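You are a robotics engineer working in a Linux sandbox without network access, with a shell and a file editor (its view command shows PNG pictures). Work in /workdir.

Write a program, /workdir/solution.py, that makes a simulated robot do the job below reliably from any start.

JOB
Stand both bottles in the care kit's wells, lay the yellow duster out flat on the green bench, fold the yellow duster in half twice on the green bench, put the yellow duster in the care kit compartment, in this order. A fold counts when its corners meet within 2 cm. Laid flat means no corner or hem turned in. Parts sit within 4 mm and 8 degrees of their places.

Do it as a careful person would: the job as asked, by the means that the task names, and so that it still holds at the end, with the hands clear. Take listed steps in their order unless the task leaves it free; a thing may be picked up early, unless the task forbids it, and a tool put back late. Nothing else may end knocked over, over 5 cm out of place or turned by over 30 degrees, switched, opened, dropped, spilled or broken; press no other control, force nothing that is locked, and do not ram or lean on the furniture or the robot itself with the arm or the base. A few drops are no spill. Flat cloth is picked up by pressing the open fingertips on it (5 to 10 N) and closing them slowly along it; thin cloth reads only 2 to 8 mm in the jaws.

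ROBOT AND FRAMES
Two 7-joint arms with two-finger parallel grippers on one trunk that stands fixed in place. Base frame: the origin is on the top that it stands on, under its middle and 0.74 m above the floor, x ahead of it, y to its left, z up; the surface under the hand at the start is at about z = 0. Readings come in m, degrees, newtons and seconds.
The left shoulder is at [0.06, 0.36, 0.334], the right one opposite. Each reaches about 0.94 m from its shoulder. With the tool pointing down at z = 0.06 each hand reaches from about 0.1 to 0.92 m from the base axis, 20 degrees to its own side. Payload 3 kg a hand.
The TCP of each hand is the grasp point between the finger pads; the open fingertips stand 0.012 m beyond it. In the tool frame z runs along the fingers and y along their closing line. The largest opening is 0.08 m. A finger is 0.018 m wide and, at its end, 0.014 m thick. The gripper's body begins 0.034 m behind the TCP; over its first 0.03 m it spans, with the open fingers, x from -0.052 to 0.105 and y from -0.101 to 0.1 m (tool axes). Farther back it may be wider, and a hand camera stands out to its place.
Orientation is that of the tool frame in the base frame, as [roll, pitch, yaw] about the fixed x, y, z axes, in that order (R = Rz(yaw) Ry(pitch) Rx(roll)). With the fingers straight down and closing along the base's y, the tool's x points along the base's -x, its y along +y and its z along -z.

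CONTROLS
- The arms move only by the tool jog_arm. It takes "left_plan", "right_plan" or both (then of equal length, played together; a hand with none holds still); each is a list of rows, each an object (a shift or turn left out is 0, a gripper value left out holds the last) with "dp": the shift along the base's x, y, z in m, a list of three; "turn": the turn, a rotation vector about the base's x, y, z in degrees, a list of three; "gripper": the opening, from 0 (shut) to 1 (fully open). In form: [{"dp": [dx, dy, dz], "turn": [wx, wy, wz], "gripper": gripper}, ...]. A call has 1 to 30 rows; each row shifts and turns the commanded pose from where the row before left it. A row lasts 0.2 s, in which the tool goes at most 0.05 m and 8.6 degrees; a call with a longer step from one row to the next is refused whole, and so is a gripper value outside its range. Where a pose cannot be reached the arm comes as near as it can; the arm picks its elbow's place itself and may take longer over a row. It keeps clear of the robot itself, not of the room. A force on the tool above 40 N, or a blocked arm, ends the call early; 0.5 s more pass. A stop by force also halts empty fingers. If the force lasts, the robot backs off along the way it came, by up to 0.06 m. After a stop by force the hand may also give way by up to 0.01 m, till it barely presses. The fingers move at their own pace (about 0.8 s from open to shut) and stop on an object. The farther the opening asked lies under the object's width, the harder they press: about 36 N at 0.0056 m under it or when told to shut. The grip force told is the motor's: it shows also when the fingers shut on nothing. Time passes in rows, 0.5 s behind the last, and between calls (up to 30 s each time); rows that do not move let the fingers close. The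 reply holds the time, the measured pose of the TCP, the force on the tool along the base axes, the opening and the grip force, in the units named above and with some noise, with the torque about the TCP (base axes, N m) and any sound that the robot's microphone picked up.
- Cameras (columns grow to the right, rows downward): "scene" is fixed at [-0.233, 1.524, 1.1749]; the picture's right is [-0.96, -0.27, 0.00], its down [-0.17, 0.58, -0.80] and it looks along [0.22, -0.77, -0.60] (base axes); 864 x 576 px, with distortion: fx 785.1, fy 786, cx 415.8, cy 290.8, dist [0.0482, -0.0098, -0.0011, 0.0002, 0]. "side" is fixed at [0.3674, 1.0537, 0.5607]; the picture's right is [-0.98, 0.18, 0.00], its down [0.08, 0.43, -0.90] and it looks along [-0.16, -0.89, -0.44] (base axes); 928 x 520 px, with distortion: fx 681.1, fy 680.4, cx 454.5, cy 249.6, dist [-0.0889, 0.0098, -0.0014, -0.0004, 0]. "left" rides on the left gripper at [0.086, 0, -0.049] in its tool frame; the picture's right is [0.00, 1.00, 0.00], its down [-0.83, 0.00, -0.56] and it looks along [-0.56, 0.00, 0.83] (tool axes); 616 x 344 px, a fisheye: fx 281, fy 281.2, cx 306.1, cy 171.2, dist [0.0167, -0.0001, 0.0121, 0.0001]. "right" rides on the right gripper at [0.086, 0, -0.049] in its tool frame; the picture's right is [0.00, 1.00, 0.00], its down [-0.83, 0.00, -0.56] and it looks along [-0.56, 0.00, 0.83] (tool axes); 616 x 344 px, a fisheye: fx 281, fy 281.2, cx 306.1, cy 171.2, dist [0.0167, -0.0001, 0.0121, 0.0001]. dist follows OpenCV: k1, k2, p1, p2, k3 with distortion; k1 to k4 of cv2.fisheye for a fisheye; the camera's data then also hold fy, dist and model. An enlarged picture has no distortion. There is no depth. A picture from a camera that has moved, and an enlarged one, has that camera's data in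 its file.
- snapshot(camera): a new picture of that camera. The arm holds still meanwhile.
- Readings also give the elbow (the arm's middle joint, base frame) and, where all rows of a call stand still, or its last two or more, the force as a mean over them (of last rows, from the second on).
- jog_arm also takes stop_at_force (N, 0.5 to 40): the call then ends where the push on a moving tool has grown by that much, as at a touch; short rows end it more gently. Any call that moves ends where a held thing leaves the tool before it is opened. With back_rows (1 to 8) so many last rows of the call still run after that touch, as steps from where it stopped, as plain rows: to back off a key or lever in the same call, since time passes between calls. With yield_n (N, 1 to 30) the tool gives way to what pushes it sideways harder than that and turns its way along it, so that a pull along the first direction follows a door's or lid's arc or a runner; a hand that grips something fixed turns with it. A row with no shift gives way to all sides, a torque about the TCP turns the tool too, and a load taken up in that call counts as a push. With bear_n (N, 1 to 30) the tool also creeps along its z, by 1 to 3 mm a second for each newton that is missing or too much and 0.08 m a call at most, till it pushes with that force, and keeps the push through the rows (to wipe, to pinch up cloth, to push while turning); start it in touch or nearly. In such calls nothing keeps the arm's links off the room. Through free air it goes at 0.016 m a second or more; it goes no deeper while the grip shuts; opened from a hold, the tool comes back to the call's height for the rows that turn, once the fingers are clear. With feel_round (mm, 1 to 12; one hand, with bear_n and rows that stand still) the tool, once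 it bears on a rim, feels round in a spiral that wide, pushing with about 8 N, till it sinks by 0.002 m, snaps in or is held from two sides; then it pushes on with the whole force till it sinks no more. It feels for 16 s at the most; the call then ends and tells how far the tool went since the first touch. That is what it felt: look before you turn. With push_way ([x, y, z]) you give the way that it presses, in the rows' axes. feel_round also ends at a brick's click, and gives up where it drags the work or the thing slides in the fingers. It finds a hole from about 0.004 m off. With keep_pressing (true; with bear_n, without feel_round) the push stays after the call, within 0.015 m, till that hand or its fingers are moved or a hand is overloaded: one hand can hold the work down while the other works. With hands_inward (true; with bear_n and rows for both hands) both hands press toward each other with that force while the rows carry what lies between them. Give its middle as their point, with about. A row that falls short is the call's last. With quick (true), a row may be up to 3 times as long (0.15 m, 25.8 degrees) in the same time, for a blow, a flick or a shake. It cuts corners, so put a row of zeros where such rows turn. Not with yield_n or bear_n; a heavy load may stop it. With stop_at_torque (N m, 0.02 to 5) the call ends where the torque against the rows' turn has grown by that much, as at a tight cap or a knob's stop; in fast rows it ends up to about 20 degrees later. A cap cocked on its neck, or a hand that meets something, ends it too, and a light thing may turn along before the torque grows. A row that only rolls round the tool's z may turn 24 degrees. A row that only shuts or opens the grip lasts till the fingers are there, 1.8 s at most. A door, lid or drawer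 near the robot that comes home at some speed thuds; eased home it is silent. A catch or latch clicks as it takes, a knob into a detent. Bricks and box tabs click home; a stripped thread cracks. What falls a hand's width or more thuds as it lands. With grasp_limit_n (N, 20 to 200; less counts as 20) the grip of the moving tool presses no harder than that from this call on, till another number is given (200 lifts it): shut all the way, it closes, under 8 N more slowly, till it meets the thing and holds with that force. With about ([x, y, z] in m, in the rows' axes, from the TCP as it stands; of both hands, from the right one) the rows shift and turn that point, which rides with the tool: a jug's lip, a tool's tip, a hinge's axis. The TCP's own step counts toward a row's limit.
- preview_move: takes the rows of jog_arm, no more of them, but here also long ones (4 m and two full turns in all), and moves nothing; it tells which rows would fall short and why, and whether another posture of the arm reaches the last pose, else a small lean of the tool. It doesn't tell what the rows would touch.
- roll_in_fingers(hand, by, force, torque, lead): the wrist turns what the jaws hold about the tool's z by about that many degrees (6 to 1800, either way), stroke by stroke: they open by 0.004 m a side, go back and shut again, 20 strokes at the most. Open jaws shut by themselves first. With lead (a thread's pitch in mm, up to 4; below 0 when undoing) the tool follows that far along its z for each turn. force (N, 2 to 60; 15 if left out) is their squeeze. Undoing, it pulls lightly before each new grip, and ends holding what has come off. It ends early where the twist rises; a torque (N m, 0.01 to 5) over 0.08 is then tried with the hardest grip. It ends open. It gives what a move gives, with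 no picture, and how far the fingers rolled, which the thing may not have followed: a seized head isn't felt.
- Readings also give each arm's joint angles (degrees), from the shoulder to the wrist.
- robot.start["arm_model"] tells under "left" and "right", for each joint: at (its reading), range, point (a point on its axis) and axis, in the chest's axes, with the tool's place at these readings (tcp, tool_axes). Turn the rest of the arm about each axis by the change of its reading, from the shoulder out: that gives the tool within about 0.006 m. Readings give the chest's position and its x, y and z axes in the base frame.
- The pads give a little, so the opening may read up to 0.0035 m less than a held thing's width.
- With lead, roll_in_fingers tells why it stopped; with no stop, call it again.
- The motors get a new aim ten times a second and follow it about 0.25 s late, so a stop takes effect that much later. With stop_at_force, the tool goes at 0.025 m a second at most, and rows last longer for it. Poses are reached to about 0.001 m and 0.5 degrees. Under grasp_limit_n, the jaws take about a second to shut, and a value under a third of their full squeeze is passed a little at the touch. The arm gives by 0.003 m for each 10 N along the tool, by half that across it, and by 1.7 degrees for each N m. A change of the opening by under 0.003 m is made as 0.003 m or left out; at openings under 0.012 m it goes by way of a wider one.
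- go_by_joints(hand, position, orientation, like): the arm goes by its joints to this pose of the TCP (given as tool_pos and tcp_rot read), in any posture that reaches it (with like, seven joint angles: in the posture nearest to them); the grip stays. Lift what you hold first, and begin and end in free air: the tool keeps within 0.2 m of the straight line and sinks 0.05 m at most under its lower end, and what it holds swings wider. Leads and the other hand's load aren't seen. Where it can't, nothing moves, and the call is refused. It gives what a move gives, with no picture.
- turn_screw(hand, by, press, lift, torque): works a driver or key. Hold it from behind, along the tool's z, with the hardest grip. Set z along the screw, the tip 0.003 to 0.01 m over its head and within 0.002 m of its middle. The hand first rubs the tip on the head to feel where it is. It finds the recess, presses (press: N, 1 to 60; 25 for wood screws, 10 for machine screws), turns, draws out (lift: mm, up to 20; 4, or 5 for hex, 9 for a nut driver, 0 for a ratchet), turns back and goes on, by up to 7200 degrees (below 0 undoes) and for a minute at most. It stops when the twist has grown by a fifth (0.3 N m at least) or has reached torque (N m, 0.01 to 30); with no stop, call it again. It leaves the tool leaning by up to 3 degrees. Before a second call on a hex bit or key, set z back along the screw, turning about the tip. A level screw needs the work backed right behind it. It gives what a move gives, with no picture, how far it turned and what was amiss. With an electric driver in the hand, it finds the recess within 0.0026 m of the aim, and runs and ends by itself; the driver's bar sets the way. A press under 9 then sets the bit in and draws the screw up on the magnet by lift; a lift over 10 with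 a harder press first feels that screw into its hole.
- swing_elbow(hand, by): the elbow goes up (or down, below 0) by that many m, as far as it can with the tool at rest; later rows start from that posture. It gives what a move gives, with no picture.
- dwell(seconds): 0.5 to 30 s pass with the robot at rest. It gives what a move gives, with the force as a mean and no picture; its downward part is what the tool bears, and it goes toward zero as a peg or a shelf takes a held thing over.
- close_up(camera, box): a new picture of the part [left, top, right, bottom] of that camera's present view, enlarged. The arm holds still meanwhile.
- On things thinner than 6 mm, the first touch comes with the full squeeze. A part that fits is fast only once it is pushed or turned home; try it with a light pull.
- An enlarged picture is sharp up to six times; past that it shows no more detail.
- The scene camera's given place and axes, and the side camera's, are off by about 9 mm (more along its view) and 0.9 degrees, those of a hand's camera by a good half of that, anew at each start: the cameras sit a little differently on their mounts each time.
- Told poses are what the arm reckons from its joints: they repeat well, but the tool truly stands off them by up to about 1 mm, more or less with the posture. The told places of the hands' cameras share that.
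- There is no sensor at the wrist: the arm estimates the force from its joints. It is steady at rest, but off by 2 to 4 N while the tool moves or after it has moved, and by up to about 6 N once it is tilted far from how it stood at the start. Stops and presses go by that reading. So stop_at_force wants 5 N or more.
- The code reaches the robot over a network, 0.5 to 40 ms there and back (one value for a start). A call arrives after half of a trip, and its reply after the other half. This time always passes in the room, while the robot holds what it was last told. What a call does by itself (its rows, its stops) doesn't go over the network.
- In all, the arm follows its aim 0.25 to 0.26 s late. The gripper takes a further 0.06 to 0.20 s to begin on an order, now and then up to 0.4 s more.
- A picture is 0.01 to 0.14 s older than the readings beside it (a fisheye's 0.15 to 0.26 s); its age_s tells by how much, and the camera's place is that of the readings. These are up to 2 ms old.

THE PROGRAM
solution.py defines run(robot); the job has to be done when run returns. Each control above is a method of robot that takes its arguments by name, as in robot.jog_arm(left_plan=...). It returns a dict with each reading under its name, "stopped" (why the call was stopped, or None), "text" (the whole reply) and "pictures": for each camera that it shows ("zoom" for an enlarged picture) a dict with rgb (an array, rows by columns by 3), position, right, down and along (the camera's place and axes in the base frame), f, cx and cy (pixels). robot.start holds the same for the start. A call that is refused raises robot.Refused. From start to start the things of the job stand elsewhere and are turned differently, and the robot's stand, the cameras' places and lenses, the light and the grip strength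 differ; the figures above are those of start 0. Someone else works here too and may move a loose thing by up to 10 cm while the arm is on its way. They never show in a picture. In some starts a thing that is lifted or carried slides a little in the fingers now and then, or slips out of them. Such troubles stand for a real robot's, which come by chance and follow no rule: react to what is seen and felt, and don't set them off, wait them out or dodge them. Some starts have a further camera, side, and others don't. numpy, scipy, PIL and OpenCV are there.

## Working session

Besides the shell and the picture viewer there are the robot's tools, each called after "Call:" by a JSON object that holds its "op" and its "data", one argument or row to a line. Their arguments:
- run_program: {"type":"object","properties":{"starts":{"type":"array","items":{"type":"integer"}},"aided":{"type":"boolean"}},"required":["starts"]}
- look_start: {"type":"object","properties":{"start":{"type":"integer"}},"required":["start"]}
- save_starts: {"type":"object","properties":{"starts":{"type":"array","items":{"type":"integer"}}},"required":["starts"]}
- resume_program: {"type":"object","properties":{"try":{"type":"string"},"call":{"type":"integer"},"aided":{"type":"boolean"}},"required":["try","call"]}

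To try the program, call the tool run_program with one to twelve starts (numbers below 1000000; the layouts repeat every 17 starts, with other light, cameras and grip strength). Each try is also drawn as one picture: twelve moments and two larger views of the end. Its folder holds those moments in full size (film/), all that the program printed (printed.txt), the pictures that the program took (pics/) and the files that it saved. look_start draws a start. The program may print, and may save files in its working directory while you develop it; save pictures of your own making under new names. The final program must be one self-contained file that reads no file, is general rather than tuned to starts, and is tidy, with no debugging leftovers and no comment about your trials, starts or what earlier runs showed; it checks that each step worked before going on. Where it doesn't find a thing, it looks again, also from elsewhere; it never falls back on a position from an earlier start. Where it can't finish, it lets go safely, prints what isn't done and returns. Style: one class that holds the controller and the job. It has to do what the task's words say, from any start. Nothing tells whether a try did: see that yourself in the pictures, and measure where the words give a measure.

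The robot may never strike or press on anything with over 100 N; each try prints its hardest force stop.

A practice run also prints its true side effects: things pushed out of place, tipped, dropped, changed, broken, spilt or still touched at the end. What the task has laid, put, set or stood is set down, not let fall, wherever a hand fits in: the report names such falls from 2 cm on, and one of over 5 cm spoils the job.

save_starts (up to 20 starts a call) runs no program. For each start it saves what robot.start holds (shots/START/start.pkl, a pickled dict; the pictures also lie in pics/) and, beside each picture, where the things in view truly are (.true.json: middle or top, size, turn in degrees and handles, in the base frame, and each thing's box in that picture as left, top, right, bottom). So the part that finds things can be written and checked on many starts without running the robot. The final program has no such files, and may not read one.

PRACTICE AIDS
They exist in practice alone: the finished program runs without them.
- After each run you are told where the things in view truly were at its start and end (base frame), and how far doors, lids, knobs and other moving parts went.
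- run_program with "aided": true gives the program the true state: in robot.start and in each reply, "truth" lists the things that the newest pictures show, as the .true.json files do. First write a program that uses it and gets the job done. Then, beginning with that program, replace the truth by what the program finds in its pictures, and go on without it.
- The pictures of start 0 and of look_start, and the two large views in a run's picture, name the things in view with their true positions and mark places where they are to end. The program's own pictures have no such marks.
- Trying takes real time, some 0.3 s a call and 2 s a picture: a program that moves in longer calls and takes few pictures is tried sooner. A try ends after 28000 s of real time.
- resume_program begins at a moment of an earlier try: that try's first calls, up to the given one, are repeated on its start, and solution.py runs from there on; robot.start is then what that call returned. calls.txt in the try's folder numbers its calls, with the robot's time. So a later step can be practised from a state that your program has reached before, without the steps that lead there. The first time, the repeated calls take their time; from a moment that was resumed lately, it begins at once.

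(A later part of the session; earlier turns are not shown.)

```bash
cd /workdir; cat src/30_seeing.py src/40_bottles.py
```

```text
    # ------------------------------------------------------------------ seeing

    def picture(self, hand, target=None, width=360):
        """An enlarged view, so many pixels of the hand's camera wide, around a point if one is given."""
        camera = self.robot.start['pictures'][hand]
        size = np.array(camera['rgb'].shape[1::-1])
        middle = size * [0.5, 0.39]
        if target is not None:
            pose = self.measured(hand)
            rotation = rotation_of(pose)
            middle = pixels_of(dict(camera, place=pose[:3] + rotation.apply(CAMERA_MOUNT),
                                    axes=rotation.apply(CAMERA_AXES).T), target)
        middle = np.clip(middle, [width / 2, 40], size - [width / 2, 40])
        half = np.minimum(width / 2, np.minimum(middle, size - middle))
        box = [int(value) for value in (*(middle - half), *(middle + half))]
        view = self.robot.close_up(camera=hand, box=box)['pictures']['zoom']
        view = self.placed(dict(view, hand=hand), self.camera_error[hand])
        self.add_colours(view)
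        self.hide_fingers(view)
        return view

    @staticmethod
    def placed(view, error):
        """The view with its camera's place and axes corrected by the mounting error."""
        axes = np.array([view['right'], view['down'], view['along']], float).T
        return dict(view, place=np.array(view['position']) + axes @ error[:3],
                    axes=axes @ Rotation.from_rotvec(error[3:]).as_matrix())

    def add_colours(self, view):
        """Adds log redness, blueness and brightness, each measured against the green bench."""
        red, green, blue = np.moveaxis(np.log(blurred(view['rgb'], 0.8) + 4), 2, 0)
        colours = np.dstack([red - green, blue - green, green])
        lit = colours[::3, ::3].reshape(-1, 3)
        lit = lit[(lit[:, 2] > np.log(35)) & (lit[:, 1] < 0.05)]
        known = self.bench_colour.get(view['hand'])
        limit = np.percentile(lit[:, 0], 5) + 0.12 if known is None else known[0] + 0.12
        bench = lit[lit[:, 0] < limit]
        if known is None or len(bench) > 3000:
            self.bench_colour[view['hand']] = np.median(bench, axis=0)
        view['red'], view['blue'], view['light'] = np.moveaxis(colours - self.bench_colour[view['hand']], 2, 0)
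        view['bench'] = (view['red'] < 0.14) & (np.abs(view['blue']) < 0.17) & (view['light'] > -1.2)
        view['yellow'] = (view['blue'] < -0.33) & (view['red'] > 0.15)
        smooth = blurred(view['rgb'], 0.8) / np.exp(self.bench_colour[view['hand']][2])
        view['smooth'] = np.dstack([smooth, np.ones(smooth.shape[:2])]).astype(np.float32)

    def hide_fingers(self, view):
        """Marks the part of a view that the hand's own fingers may cover."""
        pose = self.measured(view['hand'])
        half = self.state[view['hand'] + '_opening'] / 2
        hidden = np.zeros(view['bench'].shape, np.uint8)
        for side in (-1, 1):
            corners = grid([-0.012, 0.012], side * (half + np.array([-0.002, 0.018])), [-0.04, 0.014])
            corners[:, 1] += side * 0.012 * (corners[:, 2] < 0) * (np.abs(corners[:, 1]) > half + 0.01)
            pixels = pixels_of(view, pose[:3] + rotation_of(pose).apply(corners))
            cv2.fillConvexPoly(hidden, cv2.convexHull(np.clip(pixels, -5000, 5000).astype(np.int32)), 1)
        view['hidden'] = hidden > 0
        view['smooth'][view['hidden'], 3] = 0

    def calibrate(self, views):
        """Finds how the hand cameras truly sit, so that the bench's grain agrees between views."""
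        patch, search = 36, 12
        grains = []
        for view in views:
            grain = top_view(view, blurred(view['light'], 0.8), MAP_ORIGIN, MAP_SHAPE, MAP_CELL)
            bench = top_view(view, view['bench'], MAP_ORIGIN, MAP_SHAPE, MAP_CELL) > 0.99
            bench = cv2.erode(bench.astype(np.uint8), disc(4)).astype(np.float32)
            grain = (grain - blurred(grain * bench, 3.5) / np.maximum(blurred(bench, 3.5), 1e-3)) * bench
            grains.append((np.clip(grain, -0.04, 0.04), cv2.blur(bench, (patch, patch), anchor=(0, 0)) > 0.85))
        matches = []
        for a, b in itertools.combinations(range(len(views)), 2):
            pairs = []
            for row, column in np.argwhere((grains[a][1] & grains[b][1])[::14, ::14]) * 14:
                around = grains[b][0][max(row - search, 0):row + patch + search,
                                      max(column - search, 0):column + patch + search]
                if around.shape != (patch + 2 * search,) * 2:
                    continue
                scores = cv2.matchTemplate(around, grains[a][0][row:row + patch, column:column + patch],
                                           cv2.TM_CCOEFF_NORMED)
                peak = peak_of(scores)
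                if peak is not None and scores.max() > 0.33:
                    middle = np.array([row, column]) + (patch - 1) / 2
                    pairs.append([middle, middle + peak - search])
            if len(pairs) > 3:
                points = np.pad(MAP_ORIGIN + MAP_CELL * np.array(pairs), ((0, 0), (0, 0), (0, 1)))
                matches.append([(views[i], pixels_of(views[i], points[:, k])) for k, i in enumerate((a, b))])
        spread = np.tile([0.003] * 3 + [0.005] * 3, 2)

        def misfit(scaled):
            error = dict(zip(HANDS, (scaled * spread).reshape(2, 6)))
            gaps = [np.subtract(*(on_level(self.placed(view, error[view['hand']]), pixels, 0.0)
                                  for view, pixels in match)).ravel() for match in matches]
            return np.concatenate([*gaps, scaled * 0.001])

        scaled = np.zeros(12)
        for tolerance in (0.004, 0.001):
            scaled = least_squares(misfit, scaled, loss='cauchy', f_scale=tolerance, diff_step=1e-3).x
        self.camera_error = dict(zip(HANDS, (scaled * spread).reshape(2, 6)))
        return [self.placed(view, self.camera_error[view['hand']]) for view in views]

    def kit_outline(self, cell):
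        """The kit and a margin around it, as a polygon on the map in cells of this size."""
        outline = self.on_kit(SQUARE * (KIT_HALF + 0.02))
        return np.rint((outline - MAP_ORIGIN) / cell)[:, ::-1].astype(np.int32)

    def map_bench(self, views):
        """Adds the bench that these views show to the map of free room."""
        for view in views:
            seen = top_view(view, view['bench'], MAP_ORIGIN, MAP_SHAPE, MAP_CELL) > 0.5
            self.free |= cv2.morphologyEx(seen.astype(np.uint8), cv2.MORPH_OPEN, disc(3)) > 0
        _, parts, stats, _ = cv2.connectedComponentsWithStats(self.free.astype(np.uint8))
        bench = parts == 1 + np.argmax(stats[1:, cv2.CC_STAT_AREA])
        self.walls = (MAP_ORIGIN[0] + MAP_CELL * np.flatnonzero(bench.sum(axis=1) > 40)[-1] - 0.008,
                      MAP_ORIGIN[1] + MAP_CELL * np.flatnonzero(bench.sum(axis=0) > 40)[0] + 0.008)
        free = (bench & ~self.overhang).astype(np.uint8)
        if self.kit is not None:
            cv2.fillPoly(free, [self.kit_outline(MAP_CELL)], 1)
        for place, _ in self.bottles.values():
            cv2.circle(free, np.rint((place - MAP_ORIGIN) / MAP_CELL)[::-1].astype(int).tolist(), 25, 1, -1)
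        cloth = max((self.cloth_mask(view, MAP_CELL) for view in views), key=np.sum)
        self.free |= cv2.dilate(cloth, disc(3)) > 0
        free = cv2.morphologyEx(free | cv2.dilate(cloth, disc(3)), cv2.MORPH_CLOSE, disc(4))
        self.room = cv2.distanceTransform(free, cv2.DIST_L2, 5) * MAP_CELL

    def map_overhangs(self, views):
        """Marks the brush's red handle, which juts out over bench that is seen to be free."""
        votes = sum(top_view(view, view['red'] > 0.66, MAP_ORIGIN, MAP_SHAPE, MAP_CELL, HANDLE_HEIGHT) for view in views)
        votes[:round((self.walls[0] - 0.13 - MAP_ORIGIN[0]) / MAP_CELL)] = 0
        self.overhang = cv2.dilate((votes > 2.5).astype(np.uint8), disc(2)) > 0

    def cloth_mask(self, view, cell):
        """The duster's silhouette on the map, in cells of this size."""
        shape = np.rint(np.array(MAP_SHAPE) * MAP_CELL / cell).astype(int)
        yellow = top_view(view, view['yellow'], MAP_ORIGIN, shape, cell, 0.002) > 0.5
        bench = top_view(view, view['bench'], MAP_ORIGIN, shape, cell, 0.002) > 0.5
        if self.kit is not None:
            bench = cv2.fillPoly(bench.astype(np.uint8), [self.kit_outline(cell)], 1)
        count, parts, stats, _ = cv2.connectedComponentsWithStats(yellow.astype(np.uint8))
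        mask = np.zeros(shape, np.uint8)
        for part in 1 + np.argsort(-stats[1:, cv2.CC_STAT_AREA])[:min(count - 1, 4)]:
            piece = (parts == part).astype(np.uint8)
            rim = cv2.dilate(piece, disc(round(0.01 / cell))) > cv2.dilate(piece, disc(round(0.004 / cell)))
            if piece.sum() * cell ** 2 > 0.004 and bench[rim].mean() > 0.4:
                outlines, _ = cv2.findContours(piece, cv2.RETR_EXTERNAL, cv2.CHAIN_APPROX_NONE)
                return cv2.drawContours(mask, outlines, -1, 1, -1)
        return mask

    def find_kit(self, views):
        """The kit's (x, y, yaw) from its red floor and its outline, or None."""
        floor = np.max([top_view(view, (view['red'] > 0.66) & (view['blue'] > -0.02), MAP_ORIGIN, MAP_SHAPE,
                                 MAP_CELL, KIT_FLOOR) for view in views], axis=0) > 0.5
        floor = cv2.morphologyEx(floor.astype(np.uint8), cv2.MORPH_OPEN, disc(17))
        outlines, _ = cv2.findContours(floor, cv2.RETR_EXTERNAL, cv2.CHAIN_APPROX_NONE)
        if not outlines:
            return None
        middle, size, angle = cv2.minAreaRect(max(outlines, key=cv2.contourArea))
        if not all(0.16 < side * MAP_CELL < 0.23 for side in size):
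            return None
        middle = MAP_ORIGIN + MAP_CELL * np.array(middle[::-1])
        block = grid(np.linspace(0.115, 0.155, 4), np.linspace(-0.09, 0.09, 12))

        def wood(yaw):
            points = raised(middle + turned(block, yaw), KIT_TOP)
            return sum(sampled(view, ((view['red'] > 0.28) & (view['light'] < 0.3)).astype(np.float32), points).sum()
                       for view in views)

        yaw = max(-angle + np.arange(0, 360, 90), key=wood)
        views = sorted(views, key=lambda view: np.linalg.norm(view['place'][:2] - middle))[:4]
        return self.fit_kit(views, [*(middle - turned(COMPARTMENT_MIDDLE, yaw)), wrapped(yaw)], 0.003)[0]

    @staticmethod
    def fit_kit(views, start, step):
        """Moves the kit's model onto the edges in these views."""
        ring = np.array([heading(angle) for angle in range(0, 360, 15)])
        outlines = []
        for view in views:
            camera = turned(view['place'][:2] - start[:2], -start[2])
            points = [raised(bottle['well'] + ring * (bottle['radius'] + 0.001), KIT_TOP) for bottle in BOTTLES.values()]
            normals = [ring, ring]
            for normal in np.array([[1, 0], [0, 1], [-1, 0], [0, -1]]):
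                line = (normal + np.outer(np.linspace(-0.9, 0.9, 16), across(normal))) * KIT_HALF
                points.append(raised(line, KIT_TOP if camera @ normal < np.abs(normal) @ KIT_HALF else 0.0))
                normals.append(np.tile(normal, (16, 1)))
            outlines.append((np.concatenate(points), raised(turned(np.concatenate(normals), start[2]), 0.0)))

        def score(candidates, gap):
            total = 0
            for view, (points, normals) in zip(views, outlines):
                places = np.array([kit[:2] + turned(points[:, :2], kit[2]) for kit in candidates])
                total = total + edge_strength(view, raised(places, points[:, 2]), normals, gap)
            return total / len(views)

        return climbed(score, start, (step, step, step * 400))

    @staticmethod
    def bottle_likeness(view, bottle, places, floor):
        """How well (0 to 1) the colours in a view fit this bottle standing at each place."""
        neutral = (view['red'] > 0.05) & (view['red'] < 0.45) & (view['blue'] > -0.12) & ~view['hidden']
        toward = view['place'][:2] - places
        toward /= np.linalg.norm(toward, axis=1, keepdims=True) + 1e-9

        def mean_of(image, radius, z, angles):
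            points = np.stack([places + radius * turned(toward, angle) for angle in angles], axis=1)
            return sampled(view, image.astype(np.float32), raised(points, floor + z)).mean(axis=1)

        cap = (0.006, bottle['height'] - 0.002, range(0, 360, 60))
        shoulder = (0.7 * bottle['radius'] + 0.3 * CAP_RADIUS, bottle['height'] - CAP_HEIGHT - 0.7 * SHOULDER_HEIGHT,
                    range(-75, 76, 30))
        likeness = mean_of(neutral, *cap) * mean_of(neutral if bottle['white'] else view['yellow'], *shoulder)
        cap_light = mean_of(view['light'], *cap)
        if not bottle['white']:
            return likeness * (cap_light < 0.4)
        return (likeness * mean_of(view['light'] > 0.15, *shoulder)
                * np.clip((mean_of(view['light'], *shoulder) - cap_light) / 0.4, 0, 1))

    def find_bottle(self, views, name, near=None, floor=0.0):
        """Where this bottle stands, or None; near limits the search to the reach of a nudge."""
        bottle = BOTTLES[name]
        if near is None:
            places = grid(np.arange(0.1, self.walls[0], 0.003), np.arange(self.walls[1], 0.15, 0.003))
        else:
            places = near + grid(*[np.arange(-0.13, 0.13, 0.002)] * 2)
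        likeness = np.array([self.bottle_likeness(view, bottle, places, floor) for view in views])
        best = np.argmax(likeness.sum(axis=0))
        witnesses = [view for view, like in zip(views, likeness[:, best]) if like > 0.5]
        if len(witnesses) < min(2, len(views)):
            return None
        return self.fit_bottle(witnesses, bottle, places[best], floor)[0]

    @staticmethod
    def fit_bottle(views, bottle, start, floor):
        """Moves a standing bottle's model onto the edges in these views."""
        outlines = []
        top, radius = bottle['height'], bottle['radius']
        for view in views:
            toward = view['place'][:2] - start
            points, normals = [], []
            for size, low, high in ((radius, 0.03, top - CAP_HEIGHT - SHOULDER_HEIGHT), (CAP_RADIUS, top - CAP_HEIGHT, top)):
                tangent = np.degrees(np.arccos(min(size / np.linalg.norm(toward), 1)))
                for side, z in itertools.product((-1, 1), np.linspace(low, high, 10)):
                    normals.append(heading(bearing(toward) + side * tangent))
                    points.append([*(size * normals[-1]), floor + z])
            for size, z, facing in ((CAP_RADIUS, top - 0.0005, 180), (CAP_RADIUS, top - CAP_HEIGHT, 0),
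                                    (radius, bottle['label'][1], 0)):
                for angle in np.linspace(-70, 70, 14):
                    normals.append(heading(bearing(toward) + facing + angle))
                    points.append([*(size * normals[-1]), floor + z])
            outlines.append((np.array(points), raised(normals, 0.0)))

        def score(candidates, gap):
            return np.mean([edge_strength(view, raised(candidates, 0.0)[:, None] + points, normals, gap)
                            for view, (points, normals) in zip(views, outlines)], axis=0)

        return climbed(score, start, (0.0015, 0.0015))

    def survey(self):
        """Looks over the bench from several poses with both hands, calibrates, and finds the things."""
        views = []
        for x, y, z, yaw, pitch, roll in ((0.42, 0.33, 0.4, 0, 15, 0), (0.45, 0.22, 0.33, -65, 25, 0),
                                          (0.4, 0.36, 0.3, 35, 5, 0), (0.44, 0.2, 0.36, 0, 18, 12)):
            self.move({hand: pose_of((x, side * y), z, side * yaw, pitch, side * roll) for hand, side in SIDE.items()},
                      {'rows': 1})
            views += [self.picture(hand) for hand in HANDS]
        views = self.calibrate(views)
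        self.map_bench(views)
        self.map_overhangs(views)
        self.kit = self.find_kit(views)
        for name in BOTTLES:
            place = self.find_bottle(views, name)
            if place is not None:
                self.bottles[name] = (place, 0.0)
        self.map_bench(views)

    def look_at(self, hand, target, distance=0.3, yaw=None, width=300, clear=True):
        """Takes a picture of a point from about that far, from a pose that is free and close by."""
        options = grid(np.arange(-180, 181, 15), [5, 15, 26, 36, 46], [-20, 0, 20], [distance, distance * 1.12])
        poses = np.column_stack([np.zeros((len(options), 3)), options[:, :3], np.full(len(options), FULL_OPENING)])
        sight = np.array([-np.sin(np.radians(28)), 0, np.cos(np.radians(28))])
        poses[:, :3] = target - rotation_of(poses).apply(CAMERA_MOUNT + options[:, 3:] * sight)
        aside = {OTHER[hand]: self.resting(OTHER[hand])} if clear else {}
        cost = (np.abs(poses[:, 3] - (self.aim[hand][3] if yaw is None else yaw)) / (90 if yaw is None else 30)
                + np.hypot(poses[:, 4] - 26, poses[:, 5]) / 20 + options[:, 3] / distance
                + 300 * np.maximum(0.012 - self.pair_margins({hand: poses, **aside}), 0))
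        self.travel({hand: poses[np.argmin(cost)], **aside})
        return self.picture(hand, target, width)

    # ------------------------------------------------------------------ bottles

    def plan_bottle(self, name):
        """The hand, and its poses at the bottle's cap and in the well, for carrying it upright."""
        bottle, (place, floor) = BOTTLES[name], self.bottles[name]
        well, grip = self.on_kit(bottle['well']), bottle['height'] - 0.004
        others, self.bottles = self.bottles, {key: spot for key, spot in self.bottles.items() if key != name}
        yaws, plans = np.arange(-180.0, 181.0, 10.0), []
        for hand, pitch in itertools.product(HANDS, range(-40, 65, 10)):
            picks = np.array([pose_of(place, floor + grip, yaw, pitch, opening=0.06) for yaw in yaws])
            drops = np.array([pose_of(well, KIT_FLOOR + grip, yaw, pitch, opening=0.04) for yaw in yaws])
            lacks = [np.maximum(0.011 - np.min([self.margins(hand, stage) for stage in (
                poses, changed(poses, z=poses[0, 2] + 0.04), drawn_back(poses, 0.05))], axis=0), 0)
                for poses in (picks, drops)]
            cost = (300 * np.add.outer(*lacks) + np.abs(np.subtract.outer(yaws, yaws)) / 150
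                    + np.abs(yaws - self.aim[hand][3])[:, None] / 200 + abs(pitch) / (40 if pitch > 0 else 25)
                    + (1.5 if hand == LEFT else 0))
            pick, drop = np.unravel_index(np.argmin(cost), cost.shape)
            plans.append((cost.min(), hand, picks[pick], drops[drop]))
        self.bottles = others
        return min(plans, key=lambda plan: plan[0])[1:]

    def take_bottle(self, name):
        """Grips the bottle by its cap. Returns the hand and its pose in the well, or None."""
        hand, pick, drop = self.plan_bottle(name)
        self.travel({hand: changed(drawn_back(pick, 0.05), opening=FULL_OPENING), OTHER[hand]: self.resting(OTHER[hand])})
        place, floor = self.bottles.pop(name)
        seen = self.find_bottle([self.picture(hand, pick[:3] - [0, 0, 0.03], 260)], name, place, floor)
        if seen is None:
            return None
        if np.linalg.norm(seen - place) > 0.015:
            self.bottles[name] = (seen, floor)
            return None
        pick = changed(pick, xy=seen)
        if self.move({hand: drawn_back(pick, 0.035)}, {hand: pick, 'step': 0.02}, {'rows': 1}):
            self.move({hand: changed(pick, opening=0.03)}, {hand: changed(pick, opening=0.0)}, {'rows': 1})
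        if self.holds_cap(hand):
            return hand, drop
        self.let_go(hand, 0.06)
        return None

    def holds_cap(self, hand):
        return abs(self.state[hand + '_opening'] - 2 * CAP_RADIUS) < 0.005 and self.aim[hand][6] == 0

    def let_go(self, hand, opening):
        """Opens the jaws where they are and draws the hand back."""
        self.load.pop(hand, None)
        pose = changed(self.aim[hand], opening=opening)
        self.move({hand: pose}, {hand: drawn_back(pose, 0.05), 'step': 0.025}, {'rows': 1})

    def set_in_well(self, hand, name, drop):
        """Carries the held bottle low to its well and eases it in."""
        bottle, seated = BOTTLES[name], drop[2]
        self.load[hand] = np.array([[0, 0, -depth, bottle['radius']]
                                    for depth in (0.03, 0.055, bottle['height'] - bottle['radius'] - 0.006)])
        over = changed(drop, z=seated + KIT_TOP - KIT_FLOOR + 0.008, opening=0.0)
        aside = changed(over, xy=over[:2] + (0.035 + 0.0004 * max(over[4], 0)) * heading(over[3]))
        if self.margins(hand, aside)[0] < 0:
            aside = over
        self.travel({hand: aside}, over[2], step=0.03)
        view = self.picture(hand, raised(over[:2], KIT_TOP), 320)
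        self.kit, score = self.fit_kit([view], self.kit, 0.001)
        log('kit', self.kit, score, 'aside', aside[:2] - over[:2])
        over = changed(over, xy=self.on_kit(bottle['well']))
        self.move({hand: over}, {'rows': 1})
        self.move({hand: changed(over, z=seated - 0.002)}, step=0.005, stop_at_force=6)
        log('RES first', name, self.aim[hand][2] - seated, over)
        if self.aim[hand][2] > seated + 0.012:
            self.move({hand: self.aim[hand], 'rows': 2}, bear_n=10, feel_round=4, push_way=[0, 0, -1])
            log('RES felt', name, self.aim[hand][2] - seated, self.aim[hand][:2] - over[:2])

    def look_for_bottle(self, name, near):
        """Looks for a bottle from above where it last was, then from elsewhere."""
        views = []
        for target, yaw in ((near, None), (near, 60), (self.kit[:2], 0), ((0.42, -0.15), 0)):
            views.append(self.look_at(RIGHT, raised(target, 0.05), 0.33, yaw, 360))
            place = self.find_bottle(views[-2:], name, near if len(views) < 3 else None)
            if place is not None:
                self.bottles[name] = (place, 0.0)
                return
        raise Trouble('the ' + name + ' is not to be seen standing')

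    def stow_bottle(self, name):
        """Stands a bottle in its well, and sees that it stands there."""
        bottle, last = BOTTLES[name], np.array([0.45, -0.3])
        for _ in range(6):
            if name not in self.bottles:
                self.look_for_bottle(name, last)
            last = self.bottles[name][0]
            held = self.take_bottle(name)
            if not held:
                continue
            hand, drop = held
            try:
                self.set_in_well(hand, name, drop)
            except Trouble:
                if self.holds_cap(hand):
                    raise
            last = self.aim[hand][:2]
            self.let_go(hand, 0.04)
            well = self.on_kit(bottle['well'])
            if np.linalg.norm(last - well) < 0.02:
                view = self.picture(hand, raised(well, 0.07), 260)
                place = self.find_bottle([view], name, well, KIT_FLOOR)
                log('RES check', name, None if place is None else place - well)
                if place is not None and np.linalg.norm(place - well) < 0.007:
                    self.bottles[name] = (well, KIT_FLOOR)
                    return
        raise Trouble('the ' + name + ' is not in its well')
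```

```bash
cd /workdir; cat src/50_duster.py src/60_cloth.py src/70_fold.py
```

```text
    # ------------------------------------------------------------------ seeing the duster

    def see_duster(self):
        """The duster's outline as seen from above; looks again, also from elsewhere, if it isn't seen whole."""
        targets = [self.duster_place, self.duster_place, (0.38, 0.3), (0.38, -0.1), self.kit[:2], (0.3, 0.1)]
        for attempt in range(8):
            target = np.array(targets[attempt % len(targets)])
            hand = LEFT if target[1] > -0.08 else RIGHT
            view = self.look_at(hand, raised(target, 0.0), 0.46 + 0.03 * min(attempt, 2), 0, 310 + 16 * min(attempt, 2))
            mask = self.cloth_mask(view, 0.001)
            if not mask.any():
                continue
            outline = max(cv2.findContours(mask, cv2.RETR_EXTERNAL, cv2.CHAIN_APPROX_NONE)[0], key=len)
            outline = MAP_ORIGIN + 0.001 * outline[:, 0, ::-1]
            self.duster_place = middle = (outline.min(axis=0) + outline.max(axis=0)) / 2
            beyond = outline + 0.006 * (outline - middle) / np.linalg.norm(outline - middle, axis=1, keepdims=True)
            if sampled(view, view['smooth'], raised(beyond, 0.0))[:, 3].min() > 0.5:
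                self.map_bench([view])
                self.duster = self.described(view, outline)
                return self.duster
            targets.insert(attempt + 1, middle)
        raise Trouble('the duster is not to be seen')

    @staticmethod
    def described(view, outline):
        """Area, middle and convex corners of an outline, which runs anticlockwise with points 2 mm apart."""
        area = cv2.contourArea(outline.astype(np.float32), True)
        outline = outline if area > 0 else outline[::-1]
        outline = np.mean([np.roll(outline, shift, axis=0) for shift in (-1, 0, 1)], axis=0)
        length = np.cumsum(np.linalg.norm(outline - np.roll(outline, 1, axis=0), axis=1))
        steps = np.arange(0, length[-1], 0.002)
        outline = np.column_stack([np.interp(steps, length, column, period=length[-1]) for column in outline.T])
        count = len(outline)
        before, after = (np.roll(outline, shift, axis=0) - outline for shift in (8, -8))
        angles = (np.degrees(np.arctan2(*before.T[::-1]) - np.arctan2(*after.T[::-1]))) % 360
        corners = []
        for index in np.flatnonzero((angles < 135) & (angles <= np.min(
                [np.roll(angles, shift) for shift in range(-7, 8)], axis=0))):
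            lines, runs = [], []
            for way in (1, -1):
                points = outline[(index + way * np.arange(3, count // 2)) % count]
                run = 8
                while run < min(len(points), 160):
                    off = (points[:run] - points[0]) @ across(unit(points[run] - points[0]))
                    bend = unit(points[run] - points[run - 5]) @ unit(points[run - 5] - points[max(run - 25, 0)])
                    if np.abs(off).max() > 0.002 + 0.00008 * run or bend < 0.8:
                        break
                    run += 1
                near = points[:int(np.clip(run - 3, 6, 25))]
                direction = np.linalg.svd(near - near.mean(axis=0))[2][0]
                lines.append((near.mean(axis=0), direction * np.sign(direction @ (near[-1] - near[0]))))
                runs.append(points[max(run - 3, 0)])
            (first, along), (second, back) = lines
            angle = (bearing(back) - bearing(along)) % 360
            point = outline[index]
            if 30 < angle < 150:
                point = first + along * ((second - first) @ across(back)) / (along @ across(back))
            blunt = np.linalg.norm(outline - point, axis=1).min()
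            corners.append(dict(tip=outline[index], point=point if blunt < 0.012 else outline[index], blunt=blunt,
                                angle=angle, sides=(along, back), ends=runs,
                                inward=unit(unit(before[index]) + unit(after[index]))))
        shading = np.linalg.norm(blurred(view['smooth'][..., :3], 0.5) - blurred(view['smooth'][..., :3], 2.5), axis=2)
        shading = (shading / np.linalg.norm(view['smooth'][..., :3], axis=2).clip(0.05)).astype(np.float32)
        for corner in corners:
            patch = corner['point'] + grid(*[np.arange(0.007, 0.045, 0.001)] * 2) @ np.array(corner['sides'])
            corner['rough'] = np.percentile(sampled(view, shading, raised(patch, 0.002)), 97)
            corner['runs'] = [np.linalg.norm(end - corner['point']) for end in corner['ends']]
        frame = cv2.boxPoints(cv2.minAreaRect(outline.astype(np.float32))).astype(float)
        frame = frame if cv2.contourArea(frame.astype(np.float32), True) > 0 else frame[::-1]
        size = np.sort(np.linalg.norm(frame[:2] - frame[1:3], axis=1))
        return dict(outline=outline, area=abs(area) / DUSTER ** 2, corners=corners, view=view, frame=frame, size=size,
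                    fill=abs(area) / size.prod(), middle=frame.mean(axis=0))

    @staticmethod
    def corner_in(view, point, outward):
        """Where the corner that is expected at a point lies; its two edges face these outward directions."""
        steps = np.arange(-0.055, 0.04, 0.001) + 0.0005
        places = raised(point + grid(steps, steps) @ outward, 0.002)
        cloth = sampled(view, view['yellow'].astype(np.float32), places).reshape(len(steps), -1)
        seen = sampled(view, view['smooth'], places)[:, 3].reshape(cloth.shape) > 0.5
        edges = np.zeros(2)
        for axis in (0, 1, 0, 1):
            band = (steps > edges[1 - axis] - 0.04) & (steps < edges[1 - axis] - 0.008)
            lines, known = (np.moveaxis(image, axis, 1)[band] for image in (cloth, seen))
            if not band.any():
                return None
            edges[axis] = np.median(steps[-1] - 0.001 * ((lines < 0.5) & known).sum(axis=1))
        return point + edges @ outward if np.abs(edges).max() < 0.03 else None

    def corners_seen(self, expected, forward):
        """{hand: corner} of the hem that faces forward, each seen by its hand; None if one isn't there."""
        middle, corners = np.mean(list(expected.values()), axis=0), {}
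        for hand, point in expected.items():
            aside = across(forward) * np.sign(across(forward) @ (point - middle))
            corners[hand] = self.corner_in(self.picture(hand, raised(point, 0.0), 240), point, np.array([forward, aside]))
        log('RES seen', {h: None if c is None else c - expected[h] for h, c in corners.items()})
        return None if any(corner is None for corner in corners.values()) else corners

    # ------------------------------------------------------------------ handling the duster

    def ground_room(self, points):
        """How far points on the bench are from anything that stands on it."""
        cells = np.clip(np.rint((points - MAP_ORIGIN) / MAP_CELL).astype(int), 0, np.array(MAP_SHAPE) - 1)
        off_kit = np.maximum(np.abs(turned(points - self.kit[:2], -self.kit[2])) - KIT_HALF, 0)
        return np.minimum(self.room[cells[..., 0], cells[..., 1]], np.linalg.norm(off_kit, axis=-1))

    def place_for(self, size, wish):
        """The middle of a free patch of bench of this size (along x and y), close to the wished one."""
        middles = grid(np.arange(0.3, 0.5, 0.01), np.arange(-0.1, 0.3, 0.01))
        patch = grid(*(np.linspace(-length / 2, length / 2, 12) for length in size))
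        room = self.ground_room(middles[:, None] + patch).min(axis=1)
        return middles[np.argmin(np.linalg.norm(middles - wish, axis=1) + 5 * np.maximum(0.085 - room, 0))]

    def touch_height(self, pose):
        """The TCP's height when the fingertips touch the bare bench, or the kit's floor."""
        inside = np.all(np.abs(turned(pose[:2] - self.kit[:2], -self.kit[2])) < KIT_HALF)
        return 0.012 * np.cos(np.radians(pose[4])) + 0.007 * abs(np.sin(np.radians(pose[4]))) + KIT_FLOOR * inside

    def above(self, poses, height):
        """These poses with the fingertips at a height over the ground."""
        return {hand: changed(pose, z=self.touch_height(pose) + height) for hand, pose in poses.items()}

    def holds_cloth(self, hand):
        return self.aim[hand][6] < 0.01 and self.state[hand + '_opening'] > 0.0008

    def hover(self, poses):
        """Brings hands to these poses; a hand without one goes to rest."""
        self.travel({hand: poses.get(hand, self.resting(hand)) for hand in HANDS}, 0.13)

    def press(self, poses, clear, depth):
        """Lowers each hand from a clear height till it meets the cloth, and presses it in by depth."""
        self.move(self.above(poses, clear))
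        near, floor = self.above(poses, min(clear, 0.008)), self.above(poses, 0.0003)
        for hand in poses:
            self.move({hand: near[hand], 'step': 0.005}, {hand: floor[hand], 'step': 0.002}, stop_at_force=7)
        log('touch', {h: round(self.measured(h)[2] - self.touch_height(poses[h]), 4) for h in poses})
        pressed = {hand: changed(pose, z=max(self.measured(hand)[2] - depth, pose[2])) for hand, pose in floor.items()}
        self.move(pressed)
        return pressed

    def pinch(self, poses, clear):
        """Presses the open fingertips on the cloth and closes them. Returns whether all hands hold it."""
        empty = dict(poses)
        for attempt in range(3):
            pressed = self.press(empty, clear, 0.003)
            self.pinch_width.update({hand: pose[6] for hand, pose in empty.items()})
            for _ in range(3):
                if self.move(*shut([pressed]), {'rows': 1}):
                    break
                pressed = {hand: changed(pose, z=pose[2] + 0.001) for hand, pose in pressed.items()}
            log('RES pinch', attempt, {h: (self.state[h + '_opening'], self.state[h + '_finger_force'], empty[h][[0, 1, 3, 4, 6]]) for h in empty})
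            empty = {hand: pose for hand, pose in empty.items() if not self.holds_cloth(hand)}
            if not empty:
                return True
            self.move(*shut([self.above(empty, clear)]))
            for hand, pose in empty.items():
                inward = heading(pose[3] + 90)
                empty[hand] = changed(pose, xy=pose[:2] + 0.006 * inward * np.sign(inward @ (self.duster_place - pose[:2])),
                                      opening=pose[6] + 0.012)
            self.move(self.above(empty, clear), {'rows': 2})
        return False

    @staticmethod
    def landing(end, forward, below, held, drag):
        """The last three points of a path that lays a pinched hem of so many layers on so many others.

        A flap hangs under the jaws. A step back on the way down lays it forward, and a low drag takes up the slack.
        """
        low = 0.0148 + LAYER * (below + held)
        return [raised(end - forward * back, z) for back, z in ((drag - 0.009, low + 0.015), (drag, low), (0, low))]

    def set_down(self, legs, forward):
        """Goes through the legs of a landing; the leading fingers then wipe the pinched pleat out forward."""
        legs = [{hand: changed(pose, z=pose[2] + self.touch_height(pose) - 0.012) for hand, pose in leg.items()}
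                for leg in shut(legs)]
        if not self.move({**legs[0], 'step': 0.02}, {'rows': 1}, *legs[1:], step=0.008):
            return
        self.peek('dragged', forward)
        pressed = self.press(legs[-1], min(pose[2] - self.touch_height(pose) for pose in legs[-1].values()), 0.002)
        widths = {hand: self.pinch_width[hand] + 0.002 for hand in pressed}
        self.move(*({hand: changed(pose, xy=pose[:2] + forward * widths[hand] * share / 2, opening=widths[hand] * share)
                     for hand, pose in pressed.items()} for share in (1 / 3, 2 / 3, 1)), {'rows': 2})
        self.peek('opened', forward)
        self.move({hand: changed(self.aim[hand], z=0.08) for hand in pressed})

    def drop_cloth(self):
        """Lowers whatever cloth is held to the bench, opens the jaws and lifts the hands."""
        hands = [hand for hand in HANDS if self.aim[hand][6] == 0 or self.aim[hand][2] < 0.08]
        if hands:
            low, high = self.leaned({hand: [changed(self.aim[hand], z=z) for z in (0.024, 0.1)] for hand in hands})
            self.move(low)
            self.move(*({hand: changed(pose, opening=0.04) for hand, pose in leg.items()} for leg in (low, high)))

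    @staticmethod
    def carry_tracks(poses, turn, path, apart):
        """Tracks that lift the cloth at these poses, turn it, and take the middle of the hands along a path."""
        centre = np.mean([pose[:2] for pose in poses], axis=0)
        top = path[0][2]
        stops = [(centre + (path[0][:2] - centre) * share, z, share, None)
                 for share, z in ((0, 0.014), (0, 0.1), (0.33, 0.7 * top), (0.66, top), (1, top))]
        stops += [(point[:2], point[2], 1, apart) for point in path[1:]]
        return [np.array([changed(pose, z=z, yaw=pose[3] + turn * share, xy=xy + turned(
            pose[:2] - centre if width is None else unit(pose[:2] - centre) * width / 2, turn * share))
            for xy, z, share, width in stops]) for pose in poses]

    @staticmethod
    def trailing_path(end, forward, length):
        """The path on which cloth of this hanging length is trailed out behind the hands."""
        return [raised(end - forward * (length + 0.06) * back, z) for back, z in (
            (1, length + 0.07), (0.9, length + 0.02), (0.52, length / 2 + 0.02), (0.21, 0.065))]

    # ------------------------------------------------------------------ laying the duster flat

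    def tip_spot(self, duster, tip):
        """A pinch across a tip of the outline: its pose, and by how much its yaw may differ."""
        outline = duster['outline']
        inward = unit(outline[np.linalg.norm(outline - tip, axis=1) < 0.05].mean(axis=0) - tip)
        return pose_of(tip + 0.018 * inward, 0.014, bearing(inward), opening=0.05), 35

    @staticmethod
    def corner_spot(point, along, inward, aside=FINGER_HALF + 0.001, width=PINCH):
        """A pinch in a corner, for carrying the hem that runs along from it."""
        return pose_of(point + (PINCH_INSET + width / 2) * inward + aside * along, 0.014,
                       bearing(inward) - 90, opening=width), 0

    def hang_out(self, spot):
        """Lifts the duster by one spot and trails it out along y, which brings a corner to its far end."""
        pose, play = spot
        middle = self.place_for((0.16, 0.46), (0.4, 0.16))
        paths = [self.trailing_path(middle + 0.23 * forward, forward, 0.38) + [raised(middle + 0.23 * forward, 0.024)]
                 for forward in np.array([[0, 1], [0, -1]])]
        ways = [(0, self.carry_tracks([pose], 0, path, None), [play]) for path in paths]
        cost, _, legs = self.plan_tracks(ways)
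        if cost > 14:
            return False
        self.note('hang', legs[0], cost)
        self.hover(legs[1])
        if self.pinch(legs[0], 0.03):
            self.move(*shut(legs[1:]))
            self.duster_place = middle
        self.drop_cloth()
        return True

    def spread(self, spots, inward, what):
        """Lifts the duster by two spots, stretches it between the hands and trails it out on the bench."""
        poses, plays = zip(*spots)
        line = poses[0][:2] - poses[1][:2]
        widest, length = (0.39, 0.21) if inward is None else (0.285, 0.26)
        apart = max(min(np.linalg.norm(line) + 0.05, widest), np.linalg.norm(line))
        ways, courses = [], []
        for angle, side in itertools.product(range(0, 360, 180 if inward is None else 90), (1, -1)):
            turn, forward = wrapped(angle + 90 * side - bearing(line)), heading(angle)
            if abs(turn) < 120 and (inward is None or turned(inward, turn) @ forward < 0):
                middle = self.place_for(np.abs(forward) * (length + 0.05) + np.abs(across(forward)) * (apart + 0.02), (0.39, 0.06))
                end = middle + forward * (length / 2 - 0.02)
                path = self.trailing_path(end, forward, length) + self.landing(end, forward, 0, 1, 0.03)
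                ways.append((abs(turn) / 90, self.carry_tracks(poses, turn, path, apart), plays))
                courses.append((middle, forward))
        cost, index, legs = self.plan_tracks(ways)
        log('  option', what, round(cost, 2))
        if cost > 14:
            return False
        self.note(what, legs[0], cost)
        self.hover(legs[1])
        if self.pinch(legs[0], 0.012) and self.move(*shut(legs[1:5])):
            self.duster_place, forward = courses[index]
            self.raise_elbows()
            legs = self.stretched(shut(legs[5:]), widest + 0.03)
            if self.move(*legs[:-2], step=0.035) and inward is not None:
                self.set_down(legs[-3:], forward)
        self.drop_cloth()
        return True

    def stretched(self, legs, widest):
        """Draws the hands apart till the cloth is taut. Returns the legs with the hands that far apart."""
        line = self.aim[LEFT][:2] - self.aim[RIGHT][:2]
        wider = unit(line) * np.clip((widest - np.linalg.norm(line)) / 2, 0.003, 0.05)
        self.move({hand: changed(self.aim[hand], xy=self.aim[hand][:2] + SIDE[hand] * wider) for hand in HANDS},
                  step=0.003, stop_at_force=6)
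        apart = np.linalg.norm(self.aim[LEFT][:2] - self.aim[RIGHT][:2]) - 0.004
        log('RES stretch', round(np.linalg.norm(line), 3), round(apart, 3), self.state['left_wrist_force'], self.state['right_wrist_force'])
        return self.leaned({hand: [changed(leg[hand], xy=(leg[LEFT][:2] + leg[RIGHT][:2] + SIDE[hand] * apart * unit(line)) / 2)
                                   for leg in legs] for hand in HANDS})

    @staticmethod
    def merit(corner):
        """How much (up to 1) a corner of the outline looks like one of the duster's own, lying smooth."""
        return (1 - abs(corner['angle'] - 90) / 40 - corner['blunt'] / 0.012 - corner['rough'] / 0.08
                - max(0, 0.05 - min(corner['runs'])) / 0.05)

    def hem_options(self, duster):
        """(merit, two spots, direction into the cloth) of the hems by which the duster can be lifted."""
        options, outline = [], duster['outline']
        for corner, side in itertools.product(duster['corners'], (0, 1)):
            if self.merit(corner) < 0 or corner['runs'][side] < 0.1:
                continue
            along = unit(corner['ends'][side] - corner['point'])
            inward = across(along) * (1, -1)[side]
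            offsets = outline - corner['point']
            reach = np.where(np.abs(offsets @ inward) < 0.025 + 0.12 * offsets @ along, offsets @ along, 0)
            end, length = outline[np.argmax(reach)], reach.max()
            if not 0.2 < length < 0.335:
                continue
            spot = self.corner_spot(corner['point'], along, corner['sides'][1 - side])
            mate = min(duster['corners'], key=lambda other: np.linalg.norm(other['point'] - end))
            if np.linalg.norm(mate['point'] - end) < 0.03 and self.merit(mate) > 0 and length > 0.27:
                options.append((1 + self.merit(corner) + self.merit(mate),
                                [spot, self.corner_spot(mate['point'], -along, mate['sides'][side])], inward, 'corners'))
            else:
                options.append((self.merit(corner) - abs(length - 0.29) / 0.1, [spot, self.tip_spot(duster, end)], inward, 'hem'))
        if duster['area'] > 0.72:
            nearest = [outline[np.argmin(np.linalg.norm(outline - point, axis=1))] for point in duster['frame']]
            missing = np.linalg.norm(nearest - duster['frame'], axis=1)
            for one, other in ((0, 1), (1, 2), (2, 3), (3, 0)):
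                along = unit(duster['frame'][other] - duster['frame'][one])
                spots = [self.corner_spot(nearest[index], way * along, across(along)) for index, way in ((one, 1), (other, -1))]
                options.append((1.1 - (missing[one] + missing[other]) / 0.05, spots, across(along), 'frame'))
        return options

    def is_flat(self, duster):
        """Whether the outline is a full square with four sharp corners."""
        missing = [np.linalg.norm(duster['outline'] - point, axis=1).min() for point in duster['frame']]
        log('flat?', duster['size'], round(duster['fill'], 3), np.array(missing))
        return duster['size'][0] > 0.275 and np.ptp(duster['size']) < 0.014 and duster['fill'] > 0.94 and max(missing) < 0.014

    def lay_flat(self):
        """Lifts the duster and trails it out, by ever better spots, till it lies flat."""
        best, stalled, hung = 0.0, 0, False
        for _ in range(30):
            duster = self.see_duster()
            if self.is_flat(duster):
                return duster
            best, stalled = (duster['area'], 0) if duster['area'] > min(best + 0.04, 0.75) else (best, stalled + 1)
            outline = duster['outline'][::2]
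            apart = np.linalg.norm(outline[:, None] - outline, axis=2)
            tips = [self.tip_spot(duster, outline[index]) for index in np.unravel_index(np.argmax(apart), apart.shape)]
            options = sorted(self.hem_options(duster), key=lambda option: self.chance.normal(-option[0], 0.1))[:4]
            if hung and apart.max() > 0.25:
                options.append((0, tips, None, 'tips'))
            hung = stalled > 2 or not any(self.spread(*option[1:]) for option in options)
            if hung:
                spots = [self.tip_spot(duster, point) for point in self.chance.choice(outline, 6)]
                spots = spots if stalled > 1 else sorted(tips, key=lambda spot: -spot[0][1]) + spots
                any(self.hang_out(spot) for spot in spots)
                best = 0.0
        raise Trouble('the duster does not lie flat')

    # ------------------------------------------------------------------ folding the duster

    def lay_down(self, legs, forward):
        """Trails doubled cloth down along the legs, and tips the pinched crease forward out of the jaws."""
        self.glance('hanging')
        if self.move(*legs[:2], step=0.02):
            self.glance('touching')
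        if self.move(*legs[2:], {'rows': 1}, step=0.02):
            self.glance('laid')
            poses = {hand: self.aim[hand] for hand in legs[-1]}
            self.move(*({hand: changed(pose, xy=pose[:2] + forward * ahead, opening=opening) for hand, pose in poses.items()}
                        for ahead, opening in ((0.008, 0.02), (0.018, 0.04), (0.028, 0.056))), {'rows': 2},
                      {**{hand: changed(pose, xy=pose[:2] + forward * 0.04, z=pose[2] + 0.003, opening=0.056) for hand, pose in poses.items()}, 'step': 0.01})
            self.glance('opened')
        self.drop_cloth()

    @staticmethod
    def gliding_path(end, forward, length, ground):
        """A path on which cloth that hangs this long touches the ground on the move and is drawn out."""
        travel = 1.25 * length + 0.05
        return [raised(end - forward * back, 0.012 + z) for back, z in (
            (travel, length + 0.05), (travel, length + 0.02 + ground), (travel - 0.04, length - 0.01 + ground),
            (0.42 * travel, length / 2 + ground), (0.025, ground + 0.012), (0, ground + 0.004))]

    def fold(self, duster, layers):
        """Lifts the duster along its middle, so that its halves hang side by side, and lays them down as one."""
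        frame, ways, courses = duster['frame'], [], []
        width, bias = self.V['w'][layers - 1], self.V['bias'][layers - 1]
        for turns in range(4):
            corners = np.roll(frame, turns, axis=0)
            ends = (corners[0] + corners[1]) / 2, (corners[2] + corners[3]) / 2
            ahead, length = unit(corners[1] - corners[0]), np.linalg.norm(corners[1] - corners[0])
            crease = ends[1] - ends[0]
            if length < np.linalg.norm(crease) - 0.05:
                continue
            inset = unit(crease) * self.V['inset'][layers - 1]
            points = [ends[0] + inset, ends[1] - inset] if self.V['hands'][layers - 1] == 2 else [np.mean(ends, axis=0)]
            poses = [pose_of(point - bias * ahead, 0.014, bearing(ahead) - 90, opening=width) for point in points]
            for angle in range(0, 360, 90):
                forward, turn = heading(angle), wrapped(angle - bearing(ahead))
                if abs(turn) < 120:
                    size = np.abs(forward) * (length / 2 + 0.06) + np.abs(across(forward)) * np.linalg.norm(crease)
                    middle = self.place_for(size, (0.4, 0.04))
                    hanging = (length - width) / 2
                    path = self.gliding_path(middle + forward * (length / 4 - width / 2), forward, hanging, 2 * layers * LAYER)
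                    apart = np.linalg.norm(points[0] - points[-1]) if len(points) > 1 else None
                    ways.append((abs(turn) / 60, self.carry_tracks(poses, turn, path, apart), [0] * len(poses)))
                    courses.append((middle, forward))
        cost, index, legs = self.plan_tracks(ways)
        self.note('fold', legs[0], cost)
        self.hover(legs[1])
        if self.pinch(legs[0], 0.016) and self.glance('pinched') is None and self.move(*shut(legs[1:3]), step=self.V['lift']) and self.glance('lifted') is None and self.move(*shut(legs[3:5]), step=0.025):
            self.glance('up')
            self.duster_place, forward = courses[index]
            if len(legs[0]) > 1:
                self.lay_down(self.stretched(shut(legs[5:]), np.linalg.norm(self.aim[LEFT][:2] - self.aim[RIGHT][:2]) + 0.02), forward)
            else:
                self.lay_down(shut(legs[5:]), forward)
        self.drop_cloth()
        return forward

    # ------------------------------------------------------------------ putting the duster away

    def put_away(self, duster, toward):
        """Lifts the folded duster by its last crease, which faces this way, and trails it into the compartment."""
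        frame, middle, ways, courses = duster['frame'], self.on_kit(COMPARTMENT_MIDDLE), [], []
        width, inset = self.V['w'][2], self.V['inset'][2]
        edge = max((frame + np.roll(frame, 1, axis=0)) / 2, key=lambda point: point @ toward)
        inward, half = unit(duster['middle'] - edge), np.linalg.norm(duster['middle'] - edge)
        pose = pose_of(edge + (inset + width / 2) * inward, 0.014, bearing(inward) - 90, opening=width)
        for angle in self.kit[2] + np.array([0, 90, 180, 270]):
            forward, turn = heading(angle), wrapped(angle - bearing(-inward))
            end, hang = middle + forward * (half - inset - width + 0.005), 2 * half - inset - width + 0.008
            path = [raised(end - forward * back, z) for back, z in (
                (hang, hang + 0.17), (hang + 0.01, hang + 0.03), (hang / 2, hang / 2 + 0.035))]
            path += self.landing(end, forward, 0, 4, 0.015)
            ways.append((abs(turn) / 200, self.carry_tracks([pose], turn, path, None), [0]))
            courses.append(forward)
        cost, index, legs = self.plan_tracks(ways)
        forward = courses[index]
        self.note('away', legs[0], cost)
        self.hover(legs[1])
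        if self.pinch(legs[0], 0.025) and self.move(*shut(legs[1:3]), step=0.02):
            self.glance('lifted')
            self.move(*shut(legs[3:6]), step=0.03)
            self.duster_place = middle
            self.glance('over')
            if self.move(*shut(legs[6:-3]), step=0.02):
                self.set_down(legs[-3:], forward)
        self.drop_cloth()
```

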